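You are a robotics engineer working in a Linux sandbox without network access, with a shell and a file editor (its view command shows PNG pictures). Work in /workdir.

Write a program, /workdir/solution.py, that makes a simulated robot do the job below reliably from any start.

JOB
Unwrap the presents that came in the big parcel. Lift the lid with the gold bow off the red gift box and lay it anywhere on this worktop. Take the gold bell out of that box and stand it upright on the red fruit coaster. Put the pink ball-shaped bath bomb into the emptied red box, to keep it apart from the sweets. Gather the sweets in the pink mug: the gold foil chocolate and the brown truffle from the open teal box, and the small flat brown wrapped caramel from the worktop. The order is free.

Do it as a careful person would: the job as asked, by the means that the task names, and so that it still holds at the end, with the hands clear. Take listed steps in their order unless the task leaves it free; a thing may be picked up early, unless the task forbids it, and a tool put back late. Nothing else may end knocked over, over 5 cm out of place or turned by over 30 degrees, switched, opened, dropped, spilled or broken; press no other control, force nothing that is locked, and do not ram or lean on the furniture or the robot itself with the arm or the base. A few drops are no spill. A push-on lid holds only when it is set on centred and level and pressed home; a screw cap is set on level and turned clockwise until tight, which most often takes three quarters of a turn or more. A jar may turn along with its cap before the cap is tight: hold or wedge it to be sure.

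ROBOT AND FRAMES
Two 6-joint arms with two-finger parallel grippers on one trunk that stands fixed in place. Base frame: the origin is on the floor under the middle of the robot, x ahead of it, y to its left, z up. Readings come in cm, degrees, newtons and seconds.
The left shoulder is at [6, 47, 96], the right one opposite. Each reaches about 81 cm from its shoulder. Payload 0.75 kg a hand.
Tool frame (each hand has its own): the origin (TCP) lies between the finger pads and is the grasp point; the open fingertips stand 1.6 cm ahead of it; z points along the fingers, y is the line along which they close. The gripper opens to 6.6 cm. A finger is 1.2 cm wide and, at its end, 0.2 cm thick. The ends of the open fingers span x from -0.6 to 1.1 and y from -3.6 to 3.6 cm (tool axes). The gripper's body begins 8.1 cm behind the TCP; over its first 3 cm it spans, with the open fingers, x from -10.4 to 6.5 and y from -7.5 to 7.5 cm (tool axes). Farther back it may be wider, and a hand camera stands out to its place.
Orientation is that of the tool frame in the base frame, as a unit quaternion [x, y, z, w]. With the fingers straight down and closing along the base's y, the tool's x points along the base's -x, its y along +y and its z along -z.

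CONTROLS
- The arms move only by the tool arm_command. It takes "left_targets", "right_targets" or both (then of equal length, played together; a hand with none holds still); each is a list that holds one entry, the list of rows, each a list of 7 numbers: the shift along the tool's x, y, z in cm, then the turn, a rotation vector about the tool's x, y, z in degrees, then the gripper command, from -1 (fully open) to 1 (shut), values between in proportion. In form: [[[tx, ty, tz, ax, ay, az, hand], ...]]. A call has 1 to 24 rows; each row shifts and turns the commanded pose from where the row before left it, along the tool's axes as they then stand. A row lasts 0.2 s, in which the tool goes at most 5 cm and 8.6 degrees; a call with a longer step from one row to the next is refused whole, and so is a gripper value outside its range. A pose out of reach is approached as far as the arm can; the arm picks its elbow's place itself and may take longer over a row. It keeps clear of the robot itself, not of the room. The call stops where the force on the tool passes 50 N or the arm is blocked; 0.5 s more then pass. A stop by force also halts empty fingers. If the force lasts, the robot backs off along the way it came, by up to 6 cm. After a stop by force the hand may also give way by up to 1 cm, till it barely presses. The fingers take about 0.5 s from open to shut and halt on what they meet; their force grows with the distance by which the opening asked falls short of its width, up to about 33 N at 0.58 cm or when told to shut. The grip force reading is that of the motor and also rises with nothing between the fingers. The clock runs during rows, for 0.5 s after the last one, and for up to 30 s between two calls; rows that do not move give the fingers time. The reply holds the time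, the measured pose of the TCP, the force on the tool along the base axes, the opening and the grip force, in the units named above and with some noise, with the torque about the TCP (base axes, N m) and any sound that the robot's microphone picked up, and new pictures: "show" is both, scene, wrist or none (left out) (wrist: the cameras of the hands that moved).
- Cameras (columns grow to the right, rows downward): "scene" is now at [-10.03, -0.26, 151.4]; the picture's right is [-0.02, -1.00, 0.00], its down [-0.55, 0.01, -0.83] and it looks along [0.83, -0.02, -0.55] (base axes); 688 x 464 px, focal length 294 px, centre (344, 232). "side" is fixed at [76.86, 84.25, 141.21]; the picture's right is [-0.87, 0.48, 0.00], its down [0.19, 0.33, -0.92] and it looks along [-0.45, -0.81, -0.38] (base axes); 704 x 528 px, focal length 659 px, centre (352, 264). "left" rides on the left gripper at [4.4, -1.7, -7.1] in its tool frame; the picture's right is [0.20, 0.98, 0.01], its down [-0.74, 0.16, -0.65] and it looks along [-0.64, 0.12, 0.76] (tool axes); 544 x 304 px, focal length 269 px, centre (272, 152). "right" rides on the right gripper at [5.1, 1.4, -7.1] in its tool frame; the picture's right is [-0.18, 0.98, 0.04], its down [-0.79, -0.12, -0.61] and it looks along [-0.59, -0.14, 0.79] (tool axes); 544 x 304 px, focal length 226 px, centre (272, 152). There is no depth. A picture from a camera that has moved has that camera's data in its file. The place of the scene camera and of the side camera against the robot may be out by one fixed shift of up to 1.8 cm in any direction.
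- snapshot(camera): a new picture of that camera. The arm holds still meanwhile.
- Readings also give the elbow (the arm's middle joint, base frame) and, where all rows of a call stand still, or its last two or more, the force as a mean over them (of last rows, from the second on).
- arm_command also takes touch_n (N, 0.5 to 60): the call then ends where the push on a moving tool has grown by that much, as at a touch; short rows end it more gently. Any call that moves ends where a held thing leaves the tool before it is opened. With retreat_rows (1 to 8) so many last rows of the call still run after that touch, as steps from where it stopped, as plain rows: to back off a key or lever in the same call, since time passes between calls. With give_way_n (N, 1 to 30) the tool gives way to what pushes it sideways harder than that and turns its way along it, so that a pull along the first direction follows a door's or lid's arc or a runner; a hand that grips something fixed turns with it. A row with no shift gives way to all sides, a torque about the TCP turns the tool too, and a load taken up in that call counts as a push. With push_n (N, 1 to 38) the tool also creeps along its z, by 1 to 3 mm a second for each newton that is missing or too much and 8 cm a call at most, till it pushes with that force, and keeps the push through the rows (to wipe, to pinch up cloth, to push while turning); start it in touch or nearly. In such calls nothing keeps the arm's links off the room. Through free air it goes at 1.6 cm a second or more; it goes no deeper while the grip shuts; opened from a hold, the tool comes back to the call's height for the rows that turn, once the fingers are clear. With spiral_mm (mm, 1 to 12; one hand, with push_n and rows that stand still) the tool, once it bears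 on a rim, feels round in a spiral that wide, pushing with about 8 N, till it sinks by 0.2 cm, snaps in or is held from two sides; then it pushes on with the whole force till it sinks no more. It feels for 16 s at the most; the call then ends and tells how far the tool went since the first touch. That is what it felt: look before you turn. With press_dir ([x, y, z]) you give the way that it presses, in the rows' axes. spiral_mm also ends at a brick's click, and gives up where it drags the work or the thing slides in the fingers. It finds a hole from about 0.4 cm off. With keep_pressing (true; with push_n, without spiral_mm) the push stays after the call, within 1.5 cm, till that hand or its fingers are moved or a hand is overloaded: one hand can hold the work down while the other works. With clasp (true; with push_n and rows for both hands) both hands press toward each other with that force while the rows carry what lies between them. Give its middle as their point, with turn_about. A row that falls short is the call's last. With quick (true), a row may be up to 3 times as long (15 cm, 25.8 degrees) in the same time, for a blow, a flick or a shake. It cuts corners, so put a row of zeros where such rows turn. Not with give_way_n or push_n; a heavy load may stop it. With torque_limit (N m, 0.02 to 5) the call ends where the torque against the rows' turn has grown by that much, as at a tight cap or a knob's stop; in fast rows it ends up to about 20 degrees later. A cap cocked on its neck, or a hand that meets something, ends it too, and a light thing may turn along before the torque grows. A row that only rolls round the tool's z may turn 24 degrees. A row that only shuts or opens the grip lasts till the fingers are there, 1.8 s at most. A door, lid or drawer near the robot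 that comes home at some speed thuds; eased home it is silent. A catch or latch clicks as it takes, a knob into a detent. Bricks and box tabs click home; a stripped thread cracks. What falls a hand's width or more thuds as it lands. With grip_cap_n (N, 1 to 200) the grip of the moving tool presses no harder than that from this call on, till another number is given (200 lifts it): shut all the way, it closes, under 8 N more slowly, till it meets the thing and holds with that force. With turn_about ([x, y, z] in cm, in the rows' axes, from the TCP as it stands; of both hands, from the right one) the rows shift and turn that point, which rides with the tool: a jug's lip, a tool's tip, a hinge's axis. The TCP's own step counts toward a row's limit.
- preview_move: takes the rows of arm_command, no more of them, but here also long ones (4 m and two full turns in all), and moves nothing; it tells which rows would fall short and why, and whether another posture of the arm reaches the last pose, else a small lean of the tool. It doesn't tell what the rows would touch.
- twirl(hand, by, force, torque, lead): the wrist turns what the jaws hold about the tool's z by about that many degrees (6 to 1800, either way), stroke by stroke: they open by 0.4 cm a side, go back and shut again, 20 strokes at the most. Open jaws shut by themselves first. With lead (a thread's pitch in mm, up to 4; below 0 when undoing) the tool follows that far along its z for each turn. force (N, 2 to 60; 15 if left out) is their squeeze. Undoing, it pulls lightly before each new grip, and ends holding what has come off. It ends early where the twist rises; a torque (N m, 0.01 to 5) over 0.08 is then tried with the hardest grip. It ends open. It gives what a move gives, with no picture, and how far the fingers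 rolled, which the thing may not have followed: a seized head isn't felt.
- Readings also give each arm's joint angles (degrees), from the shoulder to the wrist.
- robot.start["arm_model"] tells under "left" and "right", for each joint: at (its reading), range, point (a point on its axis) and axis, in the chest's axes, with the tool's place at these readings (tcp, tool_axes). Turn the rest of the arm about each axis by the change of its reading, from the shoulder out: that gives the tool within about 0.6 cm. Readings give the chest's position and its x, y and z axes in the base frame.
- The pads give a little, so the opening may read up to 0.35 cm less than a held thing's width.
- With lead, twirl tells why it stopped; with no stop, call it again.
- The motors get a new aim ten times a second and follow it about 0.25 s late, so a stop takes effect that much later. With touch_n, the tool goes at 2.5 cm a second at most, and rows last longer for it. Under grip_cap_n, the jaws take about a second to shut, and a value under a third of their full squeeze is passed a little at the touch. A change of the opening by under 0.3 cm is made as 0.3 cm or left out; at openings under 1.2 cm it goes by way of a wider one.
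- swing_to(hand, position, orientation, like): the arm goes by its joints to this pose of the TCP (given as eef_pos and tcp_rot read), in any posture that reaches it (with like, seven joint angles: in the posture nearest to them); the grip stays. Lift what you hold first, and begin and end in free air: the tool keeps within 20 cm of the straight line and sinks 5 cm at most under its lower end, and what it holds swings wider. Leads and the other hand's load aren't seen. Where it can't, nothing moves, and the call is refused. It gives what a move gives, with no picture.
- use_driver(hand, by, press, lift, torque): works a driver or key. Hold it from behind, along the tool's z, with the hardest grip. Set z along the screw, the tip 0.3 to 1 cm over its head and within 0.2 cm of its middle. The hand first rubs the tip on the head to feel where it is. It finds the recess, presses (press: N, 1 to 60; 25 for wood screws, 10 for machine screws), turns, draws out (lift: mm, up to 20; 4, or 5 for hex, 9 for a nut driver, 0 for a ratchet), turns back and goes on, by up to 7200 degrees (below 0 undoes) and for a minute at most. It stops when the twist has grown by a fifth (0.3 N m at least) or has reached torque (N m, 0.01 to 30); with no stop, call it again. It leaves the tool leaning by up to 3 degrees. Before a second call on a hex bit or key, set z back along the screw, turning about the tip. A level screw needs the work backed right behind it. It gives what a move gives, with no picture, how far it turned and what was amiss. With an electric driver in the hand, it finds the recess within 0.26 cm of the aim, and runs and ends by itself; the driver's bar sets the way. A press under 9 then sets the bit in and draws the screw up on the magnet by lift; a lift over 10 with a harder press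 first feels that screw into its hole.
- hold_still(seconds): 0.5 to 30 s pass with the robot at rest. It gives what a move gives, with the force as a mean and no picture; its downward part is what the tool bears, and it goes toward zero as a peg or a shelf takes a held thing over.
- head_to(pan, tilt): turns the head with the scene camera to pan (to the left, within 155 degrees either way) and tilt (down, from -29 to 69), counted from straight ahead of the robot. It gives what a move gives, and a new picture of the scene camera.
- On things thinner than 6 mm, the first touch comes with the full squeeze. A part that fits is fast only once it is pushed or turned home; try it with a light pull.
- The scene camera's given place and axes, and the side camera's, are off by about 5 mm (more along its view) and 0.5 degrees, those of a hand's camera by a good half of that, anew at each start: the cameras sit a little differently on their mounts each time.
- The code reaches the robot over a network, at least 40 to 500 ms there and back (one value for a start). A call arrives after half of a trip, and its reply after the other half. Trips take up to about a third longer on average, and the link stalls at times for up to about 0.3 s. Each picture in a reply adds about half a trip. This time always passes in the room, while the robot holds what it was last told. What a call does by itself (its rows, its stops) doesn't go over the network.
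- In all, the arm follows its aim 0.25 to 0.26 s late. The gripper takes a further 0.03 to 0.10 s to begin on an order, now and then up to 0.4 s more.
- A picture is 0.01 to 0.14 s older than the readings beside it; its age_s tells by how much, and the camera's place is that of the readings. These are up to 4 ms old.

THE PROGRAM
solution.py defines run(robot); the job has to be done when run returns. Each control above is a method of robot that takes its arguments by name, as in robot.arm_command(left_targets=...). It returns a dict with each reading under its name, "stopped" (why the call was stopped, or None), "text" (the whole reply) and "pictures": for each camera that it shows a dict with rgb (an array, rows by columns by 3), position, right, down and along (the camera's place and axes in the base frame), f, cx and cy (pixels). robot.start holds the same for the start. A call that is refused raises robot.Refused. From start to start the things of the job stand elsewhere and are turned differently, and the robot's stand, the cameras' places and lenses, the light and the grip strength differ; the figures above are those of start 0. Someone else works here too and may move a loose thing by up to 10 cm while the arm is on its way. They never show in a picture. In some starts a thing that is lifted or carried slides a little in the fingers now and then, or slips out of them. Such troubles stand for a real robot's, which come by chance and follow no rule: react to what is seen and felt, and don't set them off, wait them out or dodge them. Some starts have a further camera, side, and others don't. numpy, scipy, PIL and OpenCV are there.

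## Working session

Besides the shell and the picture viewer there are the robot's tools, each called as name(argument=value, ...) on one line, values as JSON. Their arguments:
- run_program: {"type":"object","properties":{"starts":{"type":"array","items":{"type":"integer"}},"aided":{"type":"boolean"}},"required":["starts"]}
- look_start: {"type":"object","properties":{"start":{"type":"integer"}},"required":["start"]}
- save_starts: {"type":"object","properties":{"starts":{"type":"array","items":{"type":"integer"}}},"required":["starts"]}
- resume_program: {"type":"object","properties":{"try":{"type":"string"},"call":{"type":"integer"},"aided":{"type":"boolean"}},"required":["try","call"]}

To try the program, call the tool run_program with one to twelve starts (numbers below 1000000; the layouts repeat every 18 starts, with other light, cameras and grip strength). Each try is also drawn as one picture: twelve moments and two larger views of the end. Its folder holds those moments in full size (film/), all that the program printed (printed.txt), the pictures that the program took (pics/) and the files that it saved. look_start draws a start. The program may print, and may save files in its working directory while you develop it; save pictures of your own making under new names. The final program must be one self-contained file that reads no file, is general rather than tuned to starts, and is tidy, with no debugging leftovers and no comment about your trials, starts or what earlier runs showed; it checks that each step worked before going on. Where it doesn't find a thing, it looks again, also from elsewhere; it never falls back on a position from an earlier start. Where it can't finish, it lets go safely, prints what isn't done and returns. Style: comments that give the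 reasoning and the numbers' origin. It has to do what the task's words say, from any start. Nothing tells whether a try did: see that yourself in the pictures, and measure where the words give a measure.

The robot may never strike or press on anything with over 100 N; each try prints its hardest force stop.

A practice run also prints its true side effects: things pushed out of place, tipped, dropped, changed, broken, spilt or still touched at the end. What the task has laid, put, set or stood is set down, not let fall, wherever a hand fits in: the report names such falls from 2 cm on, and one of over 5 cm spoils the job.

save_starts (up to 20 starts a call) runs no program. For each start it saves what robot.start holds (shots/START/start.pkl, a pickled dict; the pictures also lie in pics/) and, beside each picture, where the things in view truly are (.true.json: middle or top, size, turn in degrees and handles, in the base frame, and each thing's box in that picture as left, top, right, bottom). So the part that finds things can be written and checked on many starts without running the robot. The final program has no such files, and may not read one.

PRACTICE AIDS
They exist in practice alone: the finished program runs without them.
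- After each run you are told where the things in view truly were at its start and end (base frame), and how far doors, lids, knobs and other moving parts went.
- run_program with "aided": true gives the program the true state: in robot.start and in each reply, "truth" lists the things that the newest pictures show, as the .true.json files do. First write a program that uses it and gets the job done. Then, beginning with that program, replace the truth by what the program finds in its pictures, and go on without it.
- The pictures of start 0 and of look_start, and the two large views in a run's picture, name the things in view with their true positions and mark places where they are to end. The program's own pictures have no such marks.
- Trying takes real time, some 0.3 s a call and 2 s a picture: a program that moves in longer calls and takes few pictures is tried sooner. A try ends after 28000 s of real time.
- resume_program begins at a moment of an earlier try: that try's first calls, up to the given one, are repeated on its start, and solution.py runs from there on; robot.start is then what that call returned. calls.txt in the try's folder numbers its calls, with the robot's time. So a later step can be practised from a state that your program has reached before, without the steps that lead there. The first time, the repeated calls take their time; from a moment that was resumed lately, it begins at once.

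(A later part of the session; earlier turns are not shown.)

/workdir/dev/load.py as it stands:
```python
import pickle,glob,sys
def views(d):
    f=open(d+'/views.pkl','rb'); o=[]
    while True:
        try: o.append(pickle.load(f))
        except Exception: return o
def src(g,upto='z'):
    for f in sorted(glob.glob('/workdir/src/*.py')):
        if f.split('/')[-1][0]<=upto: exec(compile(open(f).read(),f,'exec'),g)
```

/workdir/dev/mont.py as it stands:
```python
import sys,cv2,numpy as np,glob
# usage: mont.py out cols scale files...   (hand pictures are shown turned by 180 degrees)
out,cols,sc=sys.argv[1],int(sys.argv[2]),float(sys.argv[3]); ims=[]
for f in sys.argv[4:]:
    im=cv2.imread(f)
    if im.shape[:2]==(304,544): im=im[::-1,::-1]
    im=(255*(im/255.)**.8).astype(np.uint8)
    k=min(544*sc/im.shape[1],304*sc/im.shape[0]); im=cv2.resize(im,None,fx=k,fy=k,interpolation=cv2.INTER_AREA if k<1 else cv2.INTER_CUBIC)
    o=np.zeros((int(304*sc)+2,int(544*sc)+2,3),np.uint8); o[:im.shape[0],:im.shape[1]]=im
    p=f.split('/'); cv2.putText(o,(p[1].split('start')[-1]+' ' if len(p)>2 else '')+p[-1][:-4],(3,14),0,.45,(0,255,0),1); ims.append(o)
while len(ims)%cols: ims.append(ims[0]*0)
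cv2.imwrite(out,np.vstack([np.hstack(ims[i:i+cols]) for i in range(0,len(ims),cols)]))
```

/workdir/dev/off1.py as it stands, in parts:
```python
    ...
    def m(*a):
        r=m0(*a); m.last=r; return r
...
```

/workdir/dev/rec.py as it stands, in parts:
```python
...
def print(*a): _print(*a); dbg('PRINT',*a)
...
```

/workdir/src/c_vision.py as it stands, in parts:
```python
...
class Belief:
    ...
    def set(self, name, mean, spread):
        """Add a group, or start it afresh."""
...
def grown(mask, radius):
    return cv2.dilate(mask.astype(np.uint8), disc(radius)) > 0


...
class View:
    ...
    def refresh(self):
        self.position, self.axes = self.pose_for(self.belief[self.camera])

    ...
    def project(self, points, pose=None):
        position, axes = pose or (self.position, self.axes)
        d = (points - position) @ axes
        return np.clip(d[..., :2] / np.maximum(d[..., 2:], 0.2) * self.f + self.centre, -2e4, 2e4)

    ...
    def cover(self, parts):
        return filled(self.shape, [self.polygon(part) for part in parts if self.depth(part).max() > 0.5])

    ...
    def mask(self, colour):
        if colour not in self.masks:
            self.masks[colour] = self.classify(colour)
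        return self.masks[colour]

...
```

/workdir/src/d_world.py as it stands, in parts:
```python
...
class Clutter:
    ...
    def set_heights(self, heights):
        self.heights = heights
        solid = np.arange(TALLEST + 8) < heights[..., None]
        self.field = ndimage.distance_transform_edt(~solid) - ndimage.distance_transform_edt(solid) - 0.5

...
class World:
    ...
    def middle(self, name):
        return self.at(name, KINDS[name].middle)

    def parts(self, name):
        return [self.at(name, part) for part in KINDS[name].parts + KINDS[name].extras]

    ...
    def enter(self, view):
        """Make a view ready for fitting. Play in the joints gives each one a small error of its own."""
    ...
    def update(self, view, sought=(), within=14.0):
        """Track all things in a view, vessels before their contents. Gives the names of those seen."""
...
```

View /workdir/runs/010_start1/film.png

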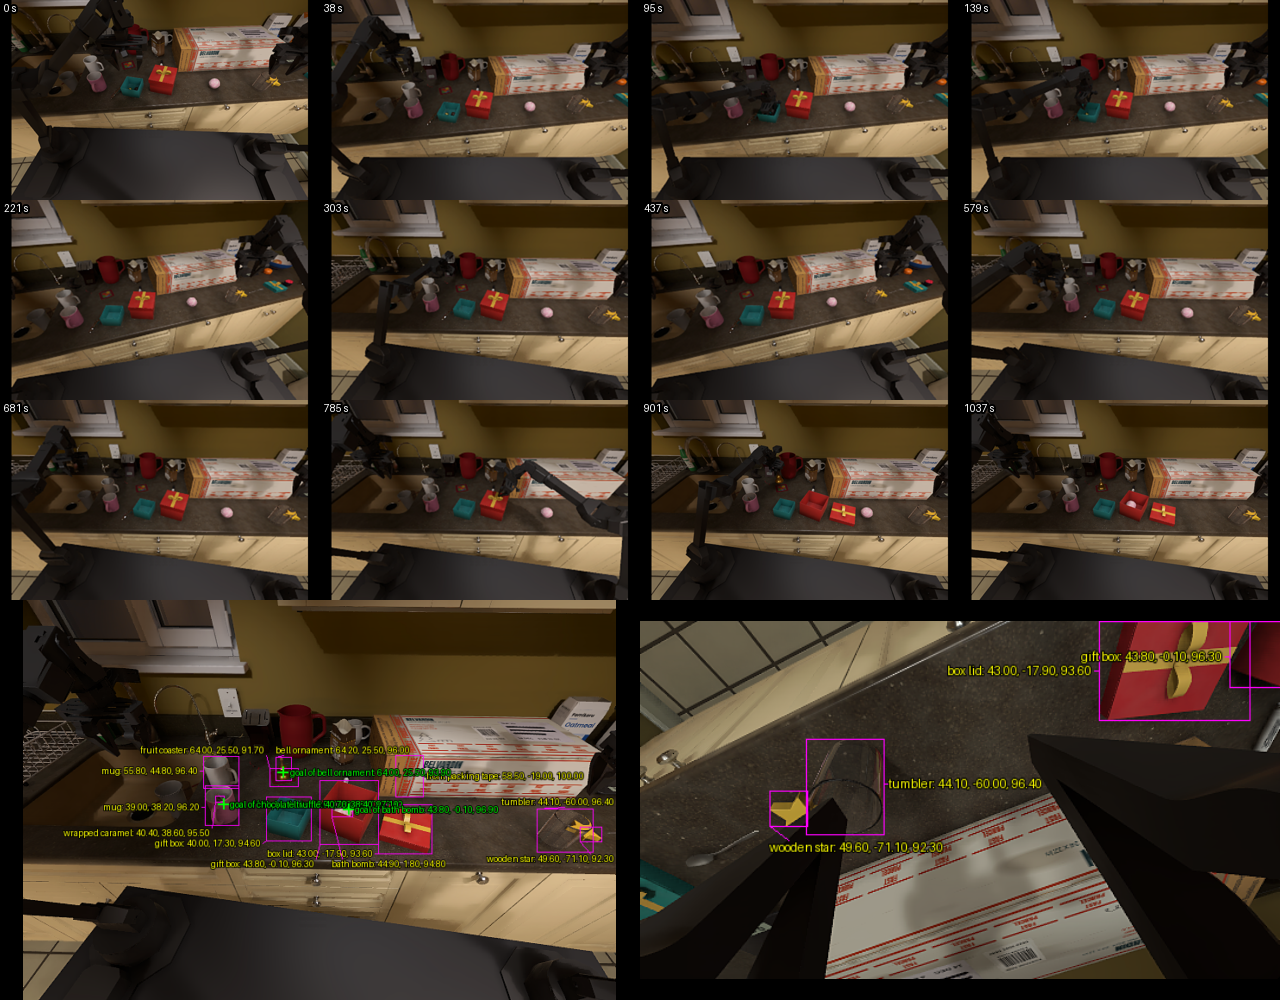

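```bash
cd /workdir && cut -c1-210 runs/010_start1/out.txt | sed -n '28,48p' ; cut -c1-210 runs/010_start1/out.txt | tail -9; echo; cut -c1-200 runs/010_start0/out.txt | grep -A26 "PLAN lid_g"
```

```text
 66 view33 l ['foil chocolate', 'teal box'] TEAL0 MUG0 FOIL0 foil[ 0.15 -0.05 -0.31] teal[ 0.14  0.04 -0.26]
 66   hover True [ 0.06 -0.05 -0.02]
 74   approach True (1,1,-1)(-1,0,-1)(0,-2,2)(0,0,-3)(1,0,-1)(-1,-1,0)(1,1,-1) off [-0.08 -0.09  0.06]
 76   shut 0.00 3.00
 77 view34 shut
 78 PRINT foil chocolate: the fingers missed the foil chocolate
 83 view35 l ['mug'] teal- COAS0 TRUF0 CARA0 
 85 view36 l ['mug'] teal- MUG0 COAS0 CARA0 mug[ 0.03 -0.02 -0.26]
 87 view37 l ['foil chocolate', 'teal box'] TEAL23 COAS5 foil- teal[-0.42  0.05 -0.12]
 89 view38 l ['foil chocolate', 'teal box'] GIFT0 TEAL13 foil- teal[-0.28  0.08 -0.18]
 91 view39 l ['foil chocolate', 'teal box'] TEAL4 MUG11 COAS7 CARA0 teal[-0.14  0.1  -0.2 ]
112 discover foil chocolate False
133 discover foil chocolate [85.   33.75  0.    0.  ]
135 view50 l ['foil chocolate']  
135 PRINT foil chocolate: the foil chocolate was not found
138 view51 l ['mug'] COAS0 TRUF0 
140 view52 l ['mug'] teal- MUG0 mug[ 0.13 -0.11 -0.2 ]
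142 view53 l ['foil chocolate']  
144 view54 l ['foil chocolate']  
146 view55 l ['foil chocolate']  
167 discover foil chocolate False
472   hover True [ 0.02  0.01 -0.01]
483   approach True (-2,0,-4)(1,1,1)(0,-1,0)(0,1,1)(0,0,-2)(0,-1,0)(-1,0,0)(0,0,0) off [0.05 0.04 0.02]
486   touch_down True (0,1,0)(0,0,-4)(-1,-1,-7) off [0.14 0.07 0.71]
487 view128 letgo
488   let go 6.14 6.60
493 view129 l ['bath bomb', 'red box'] RED 0 LID1 BATH0 bath[ 0.14 -0.33  1.61] red [-0.14 -0.2  -0.12]
495 view130 l ['mug'] teal- BELL0 
497 view131 l ['mug'] teal- MUG0 mug[ 0.   -0.22 -0.13]
498 END clock 1036.70 cpu 54.17 [-1.24  0.56 -0.19  2.02 -0.93 -0.58 -0.19 -0.08 -0.3  -0.02 -0.17  0.01  0.11 -0.43  0.28 -0.  ] [-0.48  0.51 -0.    0.19  1.65 -0.35 -0.32 -0.04  0.19 -0.07 -0.01 -0.01  0.24 -

165 PLAN lid_grips right [35.82 -0.02  0.4 ] cost 1.37 p [ 45.54  -4.16 103.26] q [ 37.  34.  52.  32.  77. -64.] 
167 view63 r ['gift'] MUG1 COAS1 
167   hover False [0.02 0.04 0.05]
169 view64 r ['gift'] GIFT0 gift[-0.19  0.25 -0.11]
169 PLAN lid_grips right [35.82 -0.02  0.01] cost 1.37 p [ 45.53  -4.13 103.31] q [ 37.  34.  51.  32.  77. -64.] 
171 view65 r ['gift'] TEAL0 MUG0 COAS0 
171   hover False [0.   0.01 0.01]
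173 view66 r ['gift'] GIFT0 gift[-0.21  0.26 -0.09]
173 PLAN lid_grips right [35.74 -0.02  0.  ] cost 1.36 p [ 45.52  -4.12 103.33] q [ 37.  34.  51.  32.  77. -64.] 
175 view67 r ['gift'] GIFT0 TEAL0 MUG0 COAS0 gift[-0.19  0.29 -0.08]
175   hover True [0.02 0.04 0.02]
183   approach True (1,1,1)(0,-1,4)(0,1,1)(0,0,-4)(0,0,-1)(-1,0,4)(-2,0,1) off [ 0.16 -0.   -0.13]
185   shut 1.52 15.60
186 view68 shut
187 PLAN onto_worktop right [ 43.76 -22.96   3.  ] cost 3.15 p [ 43.72 -22.97  95.7 ] q [ 42.   4. 113. -35.  39.  62.] 
189   hover True [0. 0. 0.]
194   approach True (0,-1,0)(0,1,1)(0,1,0)(0,-1,0) off [0.02 0.05 0.01]
198   touch_down True (0,-1,0)(0,-1,1)(0,-1,-1)(-1,-1,-4) off [0.05 0.12 0.13]
199 view69 letgo
200   let go 1.33 3.33
204 view70 r ['lid'] LID0 BATH0 lid[ 0.02  0.26 -0.02]
208 view71 l ['coaster'] COAS0 coas[-0.33  0.51  0.01]
211 view72 r ['bell', 'red box'] RED 0 TEAL0 COAS0 BELL0 bell[-0.24  0.36 -0.05] red [-0.29  0.27 -0.04]
211 PLAN bell_grips left [-94.28  44.34   0.9 ] cost 6.58 p [ 45.48  -3.19 100.  ] q [-42.  42.  49. -38.  65.  61.] red box:0.4
214 view73 l ['bell', 'red box'] BATH1 
214   hover False [ 0.02  0.02 -0.03]
217 view74 r ['bell', 'red box'] RED 0 TEAL0 COAS0 BELL0 bell[-0.24  0.4  -0.08] red [-0.28  0.32 -0.07]
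217 PLAN bell_grips left [-91.63  42.32   0.9 ] cost 6.48 p [45.47 -3.19 99.98] q [-43.  41.  49. -34.  64.  57.] red box:0.4
220 view75 l ['bell', 'red box'] BATH0 
220   hover False [ 0.01  0.01 -0.01]
223 view76 r ['bell', 'red box'] RED 0 TEAL0 COAS0 BELL0 bell[-0.21  0.43 -0.09] red [-0.28  0.32 -0.08]
223 PLAN bell_grips left [-93.99  44.35   0.9 ] cost 6.57 p [45.51 -3.13 99.96] q [-42.  41.  49. -38.  64.  61.] red box:0.4
226 view77 l ['bell', 'red box'] BATH0 
226   hover False [ 0.    0.   -0.01]
229 view78 r ['bell', 'red box'] RED 0 COAS0 BELL0 bell[-0.22  0.42 -0.1 ] red [-0.27  0.31 -0.09]
```

```bash
cd /workdir && a=runs/010_start1; b=runs/010_start0; python dev/mont.py /tmp/m.png 3 0.9 $a/v33.jpg $a/v34.jpg $a/v37.jpg $a/v39.jpg $a/v35.jpg $a/v131.jpg $b/v63.jpg $b/v72.jpg $b/v73.jpg $a/v113.jpg $a/v120.jpg $a/v121.jpg
```

```text
(no output)
```

View /tmp/m.png

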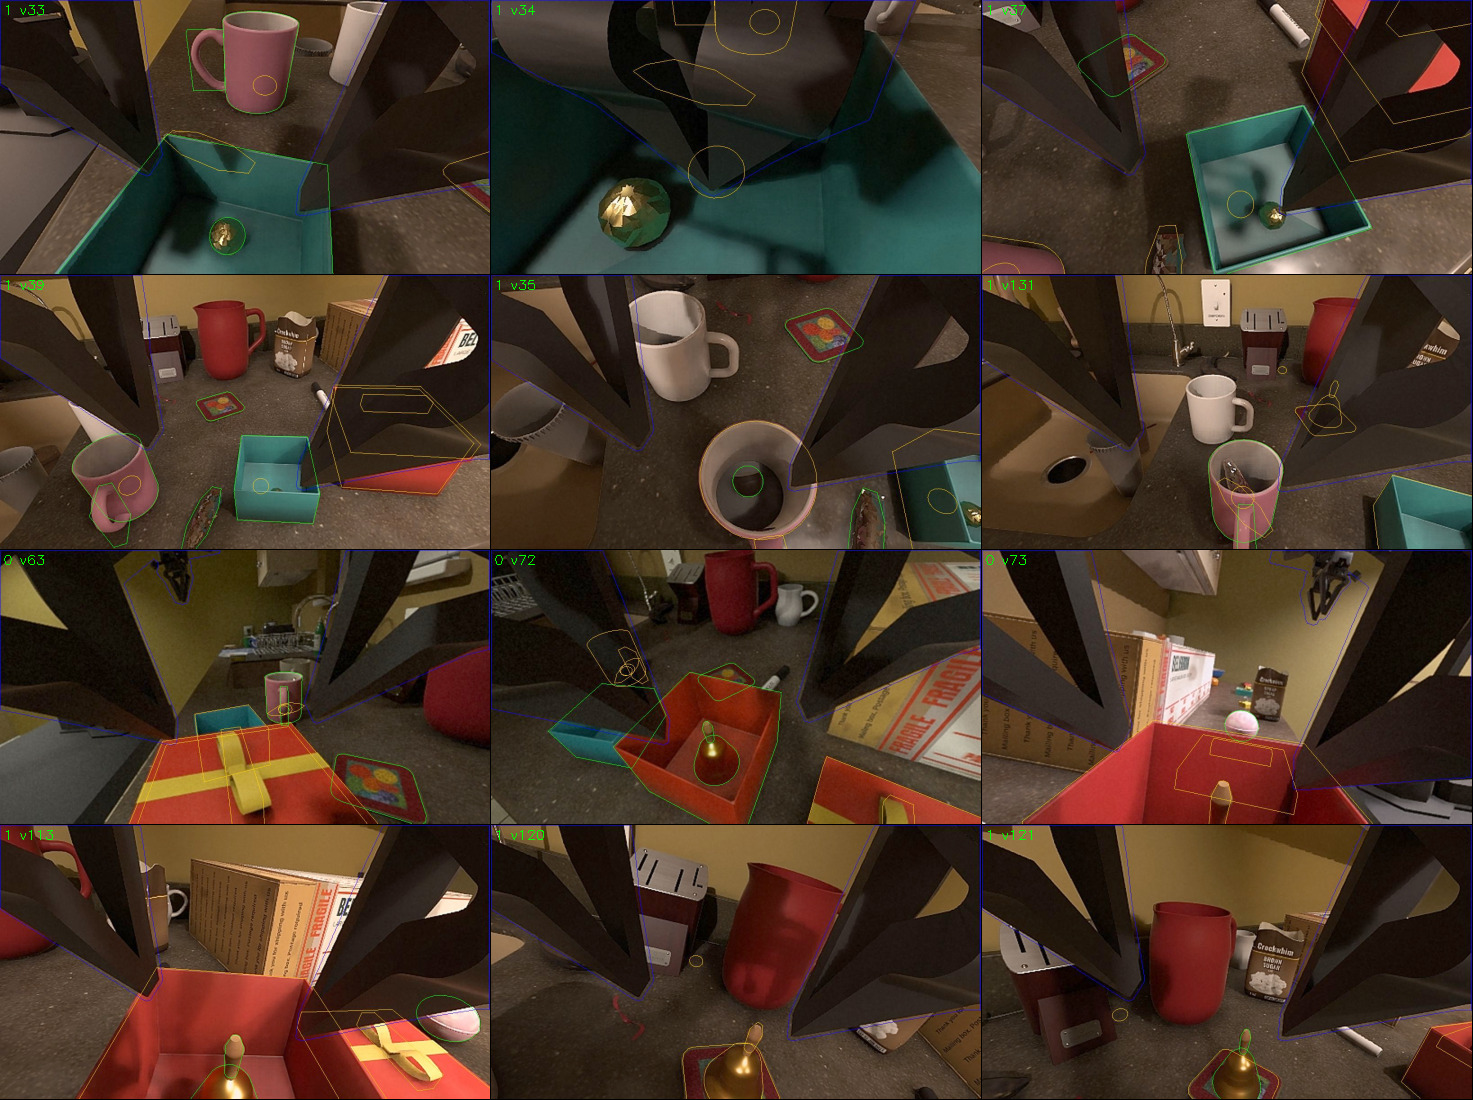

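```bash
cd /workdir && cat dev/off5.py | head -24; cat >> dev/load.py <<'E'
def restore(g,d):
    """World and View as they were just before update d"""
    import types,copy,numpy as np
    W=g['World'].__new__(g['World']); W.belief=g['Belief'](); W.belief.__dict__.update(copy.deepcopy(d['belief']))
    W.standing=set(d['standing']); W.casts=d['casts']; W.clutter=g['Clutter'](); W.clutter.set_heights(d['heights'].astype(int)); W.clutter.free=d['free']; W.rejected=[]; W.glimpses={}
    W.arms={}
    v=g['View'].__new__(g['View']); v.__dict__.update(d['view']); v.belief=W.belief; v.postures={}
    for s,(q,gap,l) in d['postures'].items():
        if l: L=g['Load'].__new__(g['Load']); L.__dict__.update(l); l=L
        v.postures[s]=(q,gap,l); a=g['Arm'].__new__(g['Arm']); a.side,a.belief,a.motors,a.gap,a.load,a.lens=s,W.belief,q,gap,l,d['lens'][s]; W.arms[s]=a
    v.smooth=g['blurred'](v.rgb,0.8); v.wobble=np.zeros(6); v.masks={}; v.refresh(); v.T=d['T']; W.enter(v)
    return W,v
E
cat > /tmp/t.py <<'E'
import sys; sys.path.insert(0,'dev')
from load import *
src(globals()); np.set_printoptions(precision=2,suppress=True)
ims=[]
for r,ns in (('010_start0',(72,73,75)),('010_start1',(112,113,120,121))):
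    V={d['n']:d for d in views('runs/'+r)}
    for n in ns:
        W,v=restore(globals(),V[n]); m=v.cover(W.parts('bell')[:1]); core=~grown(~m,2); ring=grown(m,8)&~grown(v.cover(W.parts('bell')),4)
        F=np.dstack([v.redness,v.blueness,v.light])
        print(r,n,'handle',np.percentile(F[core],[10,50,90],axis=0).T.tolist().__repr__()[:0],np.percentile(F[core],[15,50,85],axis=0).T.ravel(),'ring',np.median(F[ring],0))
        c=v.project(W.middle('bell')).astype(int)
        def crop(im): return cv2.resize(cv2.getRectSubPix(im,(80,80),tuple(map(float,c)))[::-1,::-1],(200,200),interpolation=cv2.INTER_NEAREST)
        ims.append(np.vstack([crop(v.rgb[...,::-1].copy()),crop(np.dstack([v.mask('wood'),v.mask('wood'),m]).astype(np.uint8)*255)]))
cv2.imwrite('/tmp/m.png',np.hstack(ims))
E
python /tmp/t.py
```

```text
# offline: survey processing + planning on the recorded 007 views
exec(open('dev/off1.py').read().split("def process")[0].replace("globals(),'e'","globals()"))
maps=[]
for d in sorted(glob.glob('runs/007_*'))[:int(sys.argv[1])]:
    t0=time.time(); W,V,T=setup(d); views=[v for v in V if v.tag in('scene','survey')]
    for wanted in(['gift','teal box','mug','bath bomb'],['coaster','caramel']):
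        for n in wanted: W.discover([W.enter(v) for v in views],n)
        for v in views: W.update(v,wanted,within=4)
    W.orient(views, "gift", block((0,), (-6, -5, -4, 4, 5, 6), (LID_SEAT + LID_HEIGHT,)), "gold", (0, 90))
    W.orient(views, "mug", block((6.9,), (0,), (4.5, 5.5, 6.5)), "pink", range(0, 360, 10))
    W.remap(); im=cv2.applyColorMap((W.clutter.heights*10).astype(np.uint8),cv2.COLORMAP_JET); im[W.clutter.free]=90; im[W.footprints(0)]=255; maps.append(cv2.resize(im[::-1,::-1],None,fx=4,fy=4,interpolation=0))
    for i,v in enumerate(V):
        if v in views: continue
        s=W.update(v)
        if v.tag=='gift box2':
            for name in ("truffle", "foil chocolate"):
                W.put(name, np.r_[W.belief["teal box"][:2], BOX_FLOOR, 0, 1, 1], 3.0)
                if not W.track(v, name, 6): print('NO',name)
        if v.tag=='wrapped caramel' and 'caramel' not in s: print('no caramel')
        cv2.imwrite(f'tmp/o_{d.split("start")[1]}_{v.tag[-4:]}.png',draw(W,v))
    o=W.at('teal box')-T['teal box'][:3]
    print(d[-7:],round(time.time()-t0,1),' '.join(f'{n[:4]}{(W.at(n)-T[n][:3]-o)[:2]}' for n in sorted(W.standing) if n in T),'yaw',[int((W.belief[n][3]-T[n][3]-k+m/2)%m-m/2) for n,k,m in(('gift',0,180),('mug',0,360),('caramel',76,180)) if n in W.standing])
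cv2.imwrite('tmp/m.png',np.vstack([np.hstack(maps[i:i+2]) for i in range(0,len(maps),2)]))
010_start0 72 handle  [ 0.18  0.27  0.73 -0.93 -0.55 -0.44 -0.76 -0.27  0.23] ring [ 0.95 -0.3  -0.25]
010_start0 73 handle  [ 0.2   0.87  1.51 -0.68 -0.38 -0.27 -1.   -0.23  0.66] ring [ 1.33 -0.   -0.01]
010_start0 75 handle  [ 0.17  0.32  1.49 -0.71 -0.37 -0.28 -1.03  0.38  0.74] ring [ 1.37  0.03 -0.11]
010_start1 112 handle  [ 0.22  0.3   0.62 -0.44 -0.26 -0.2  -0.51 -0.09  0.35] ring [ 1.23  0.25 -0.37]
010_start1 113 handle  [ 0.21  0.26  0.45 -0.68 -0.33 -0.26 -0.51  0.31  0.68] ring [ 1.05 -0.01 -0.07]
010_start1 120 handle  [ 0.17  0.21  0.26 -0.36 -0.26 -0.2   0.01  0.37  0.59] ring [ 0.03 -0.02 -0.24]
010_start1 121 handle  [ 0.19  0.23  0.31 -0.43 -0.32 -0.2  -0.43  0.02  0.49] ring [-0.01  0.01 -0.01]
```

View /tmp/m.png

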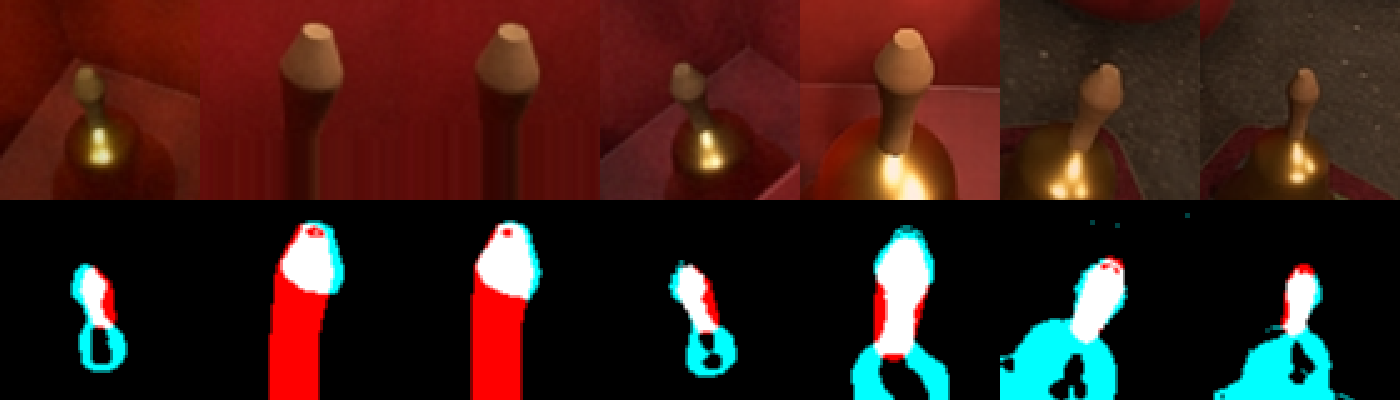

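```bash
cd /workdir && cat > solution.py <<'E'
def run(robot):
    r=robot.snapshot(camera='left')
    print(r['left_eef_pos'] if 'left_eef_pos' in r else '',r.get('left_finger_gap'))
E
```

```text
(no output)
```

resume_program(try="010_start1", call=69)

```text
start 1: the program ran to its end; ended at 148 s after 1 calls; force stops 0; side effects: none; picture: runs/011_start1/film.png
truly, at the start (base frame, cm): box lid middle [43.7, -0.3, 101.1], turned -103.0 degrees; fruit coaster middle [64.0, 25.5, 91.7], turned 22.0 degrees; wrapped caramel middle [36.2, 27.3, 92.4], turned 84.0 degrees; mug middle [39.0, 38.2, 96.2], turned -173.0 degrees; foil chocolate middle [39.4, 19.5, 92.8], turned -100.0 degrees; chocolate truffle middle [39.0, 15.5, 93.0], turned -100.0 degrees; bath bomb middle [44.2, -31.6, 94.4], turned 177.0 degrees; gift box middle [43.7, -0.4, 96.3], turned -103.0 degrees; tumbler middle [44.1, -60.0, 96.4], turned 135.0 degrees; gift box middle [39.2, 17.5, 94.6], turned -100.0 degrees; wooden star middle [49.6, -71.1, 92.3], turned -83.0 degrees; front packing tape middle [58.5, -19.0, 100.0], turned -83.0 degrees
truly, at the end (base frame, cm): box lid middle [43.7, -0.3, 101.1], turned -103.0 degrees; fruit coaster middle [64.0, 25.5, 91.7], turned 22.0 degrees; wrapped caramel middle [36.2, 27.3, 92.4], turned 84.0 degrees; mug middle [39.0, 38.2, 96.2], turned -173.0 degrees; foil chocolate middle [37.1, 17.5, 92.8], turned -99.0 degrees; chocolate truffle middle [41.3, 38.6, 93.5], turned 62.0 degrees; bath bomb middle [44.2, -31.6, 94.4], turned 177.0 degrees; gift box middle [43.7, -0.4, 96.3], turned -103.0 degrees; gift box middle [39.2, 17.5, 94.6], turned -100.0 degrees; top kitchen chest drawer middle [56.1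, 10.7, 78.3], slid to 0.0 (shut 0.0, open 58.5); marker pen middle [61.9, 1.4, 92.4], turned -93.0 degrees; mug middle [55.8, 44.8, 96.4], turned -103.0 degrees; tumbler middle [44.1, -60.0, 96.4], turned 135.0 degrees; marker cap middle [67.1, 1.0, 92.3], turned -93.0 degrees; ribbon middle [69.3, 39.0, 91.6]; second kitchen chest drawer middle [56.1, 10.7, 63.9], slid to 0.0 (shut 0.0, open 58.5)
truly, parts that move: top kitchen chest drawer slides from 0 (shut) to 585 (open) mm: 0 at the start, 0 to 0 on the way, 0 at the end; second kitchen chest drawer slides from 0 (shut) to 585 (open) mm: 0 at the start, 0 to 0 on the way, 0 at the end
 None
```

resume_program(try="010_start1", call=74)

```text
start 1: the program ran to its end; ended at 155 s after 1 calls; force stops 0; side effects: the hand isn't clear of gold sweet; picture: runs/012_start1/film.png
truly, at the start (base frame, cm): box lid middle [43.7, -0.3, 101.1], turned -103.0 degrees; fruit coaster middle [64.0, 25.5, 91.7], turned 22.0 degrees; wrapped caramel middle [36.2, 27.3, 92.4], turned 84.0 degrees; mug middle [39.0, 38.2, 96.2], turned -173.0 degrees; foil chocolate middle [39.4, 19.5, 92.8], turned -100.0 degrees; chocolate truffle middle [39.0, 15.5, 93.0], turned -100.0 degrees; bath bomb middle [44.2, -31.6, 94.4], turned 177.0 degrees; gift box middle [43.7, -0.4, 96.3], turned -103.0 degrees; tumbler middle [44.1, -60.0, 96.4], turned 135.0 degrees; gift box middle [39.2, 17.5, 94.6], turned -100.0 degrees; wooden star middle [49.6, -71.1, 92.3], turned -83.0 degrees; front packing tape middle [58.5, -19.0, 100.0], turned -83.0 degrees
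truly, at the end (base frame, cm): box lid middle [43.7, -0.3, 101.1], turned -103.0 degrees; fruit coaster middle [64.0, 25.5, 91.7], turned 22.0 degrees; wrapped caramel middle [36.2, 27.3, 92.4], turned 84.0 degrees; mug middle [39.0, 38.2, 96.2], turned -173.0 degrees; foil chocolate middle [37.1, 17.5, 92.8], turned -99.0 degrees; bath bomb middle [44.2, -31.6, 94.4], turned 177.0 degrees; gift box middle [43.7, -0.4, 96.3], turned -103.0 degrees; gift box middle [39.2, 17.5, 94.6], turned -100.0 degrees; top kitchen chest drawer middle [56.1, 10.7, 78.3], slid to 0.0 (shut 0.0, open 58.5); marker pen middle [61.9, 1.4, 92.4], turned -93.0 degrees; mug middle [55.8, 44.8, 96.4], turned -103.0 degrees; tumbler middle [44.1, -60.0, 96.4], turned 135.0 degrees; marker cap middle [67.1, 1.0, 92.3], turned -93.0 degrees; second kitchen chest drawer middle [56.1, 10.7, 63.9], slid to 0.0 (shut 0.0, open 58.5); ribbon middle [69.3, 39.0, 91.6]; wooden star middle [49.6, -71.1, 92.3], turned -83.0 degrees
truly, parts that move: top kitchen chest drawer slides from 0 (shut) to 585 (open) mm: 0 at the start, 0 to 0 on the way, 0 at the end; second kitchen chest drawer slides from 0 (shut) to 585 (open) mm: 0 at the start, 0 to 0 on the way, 0 at the end
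 None
```

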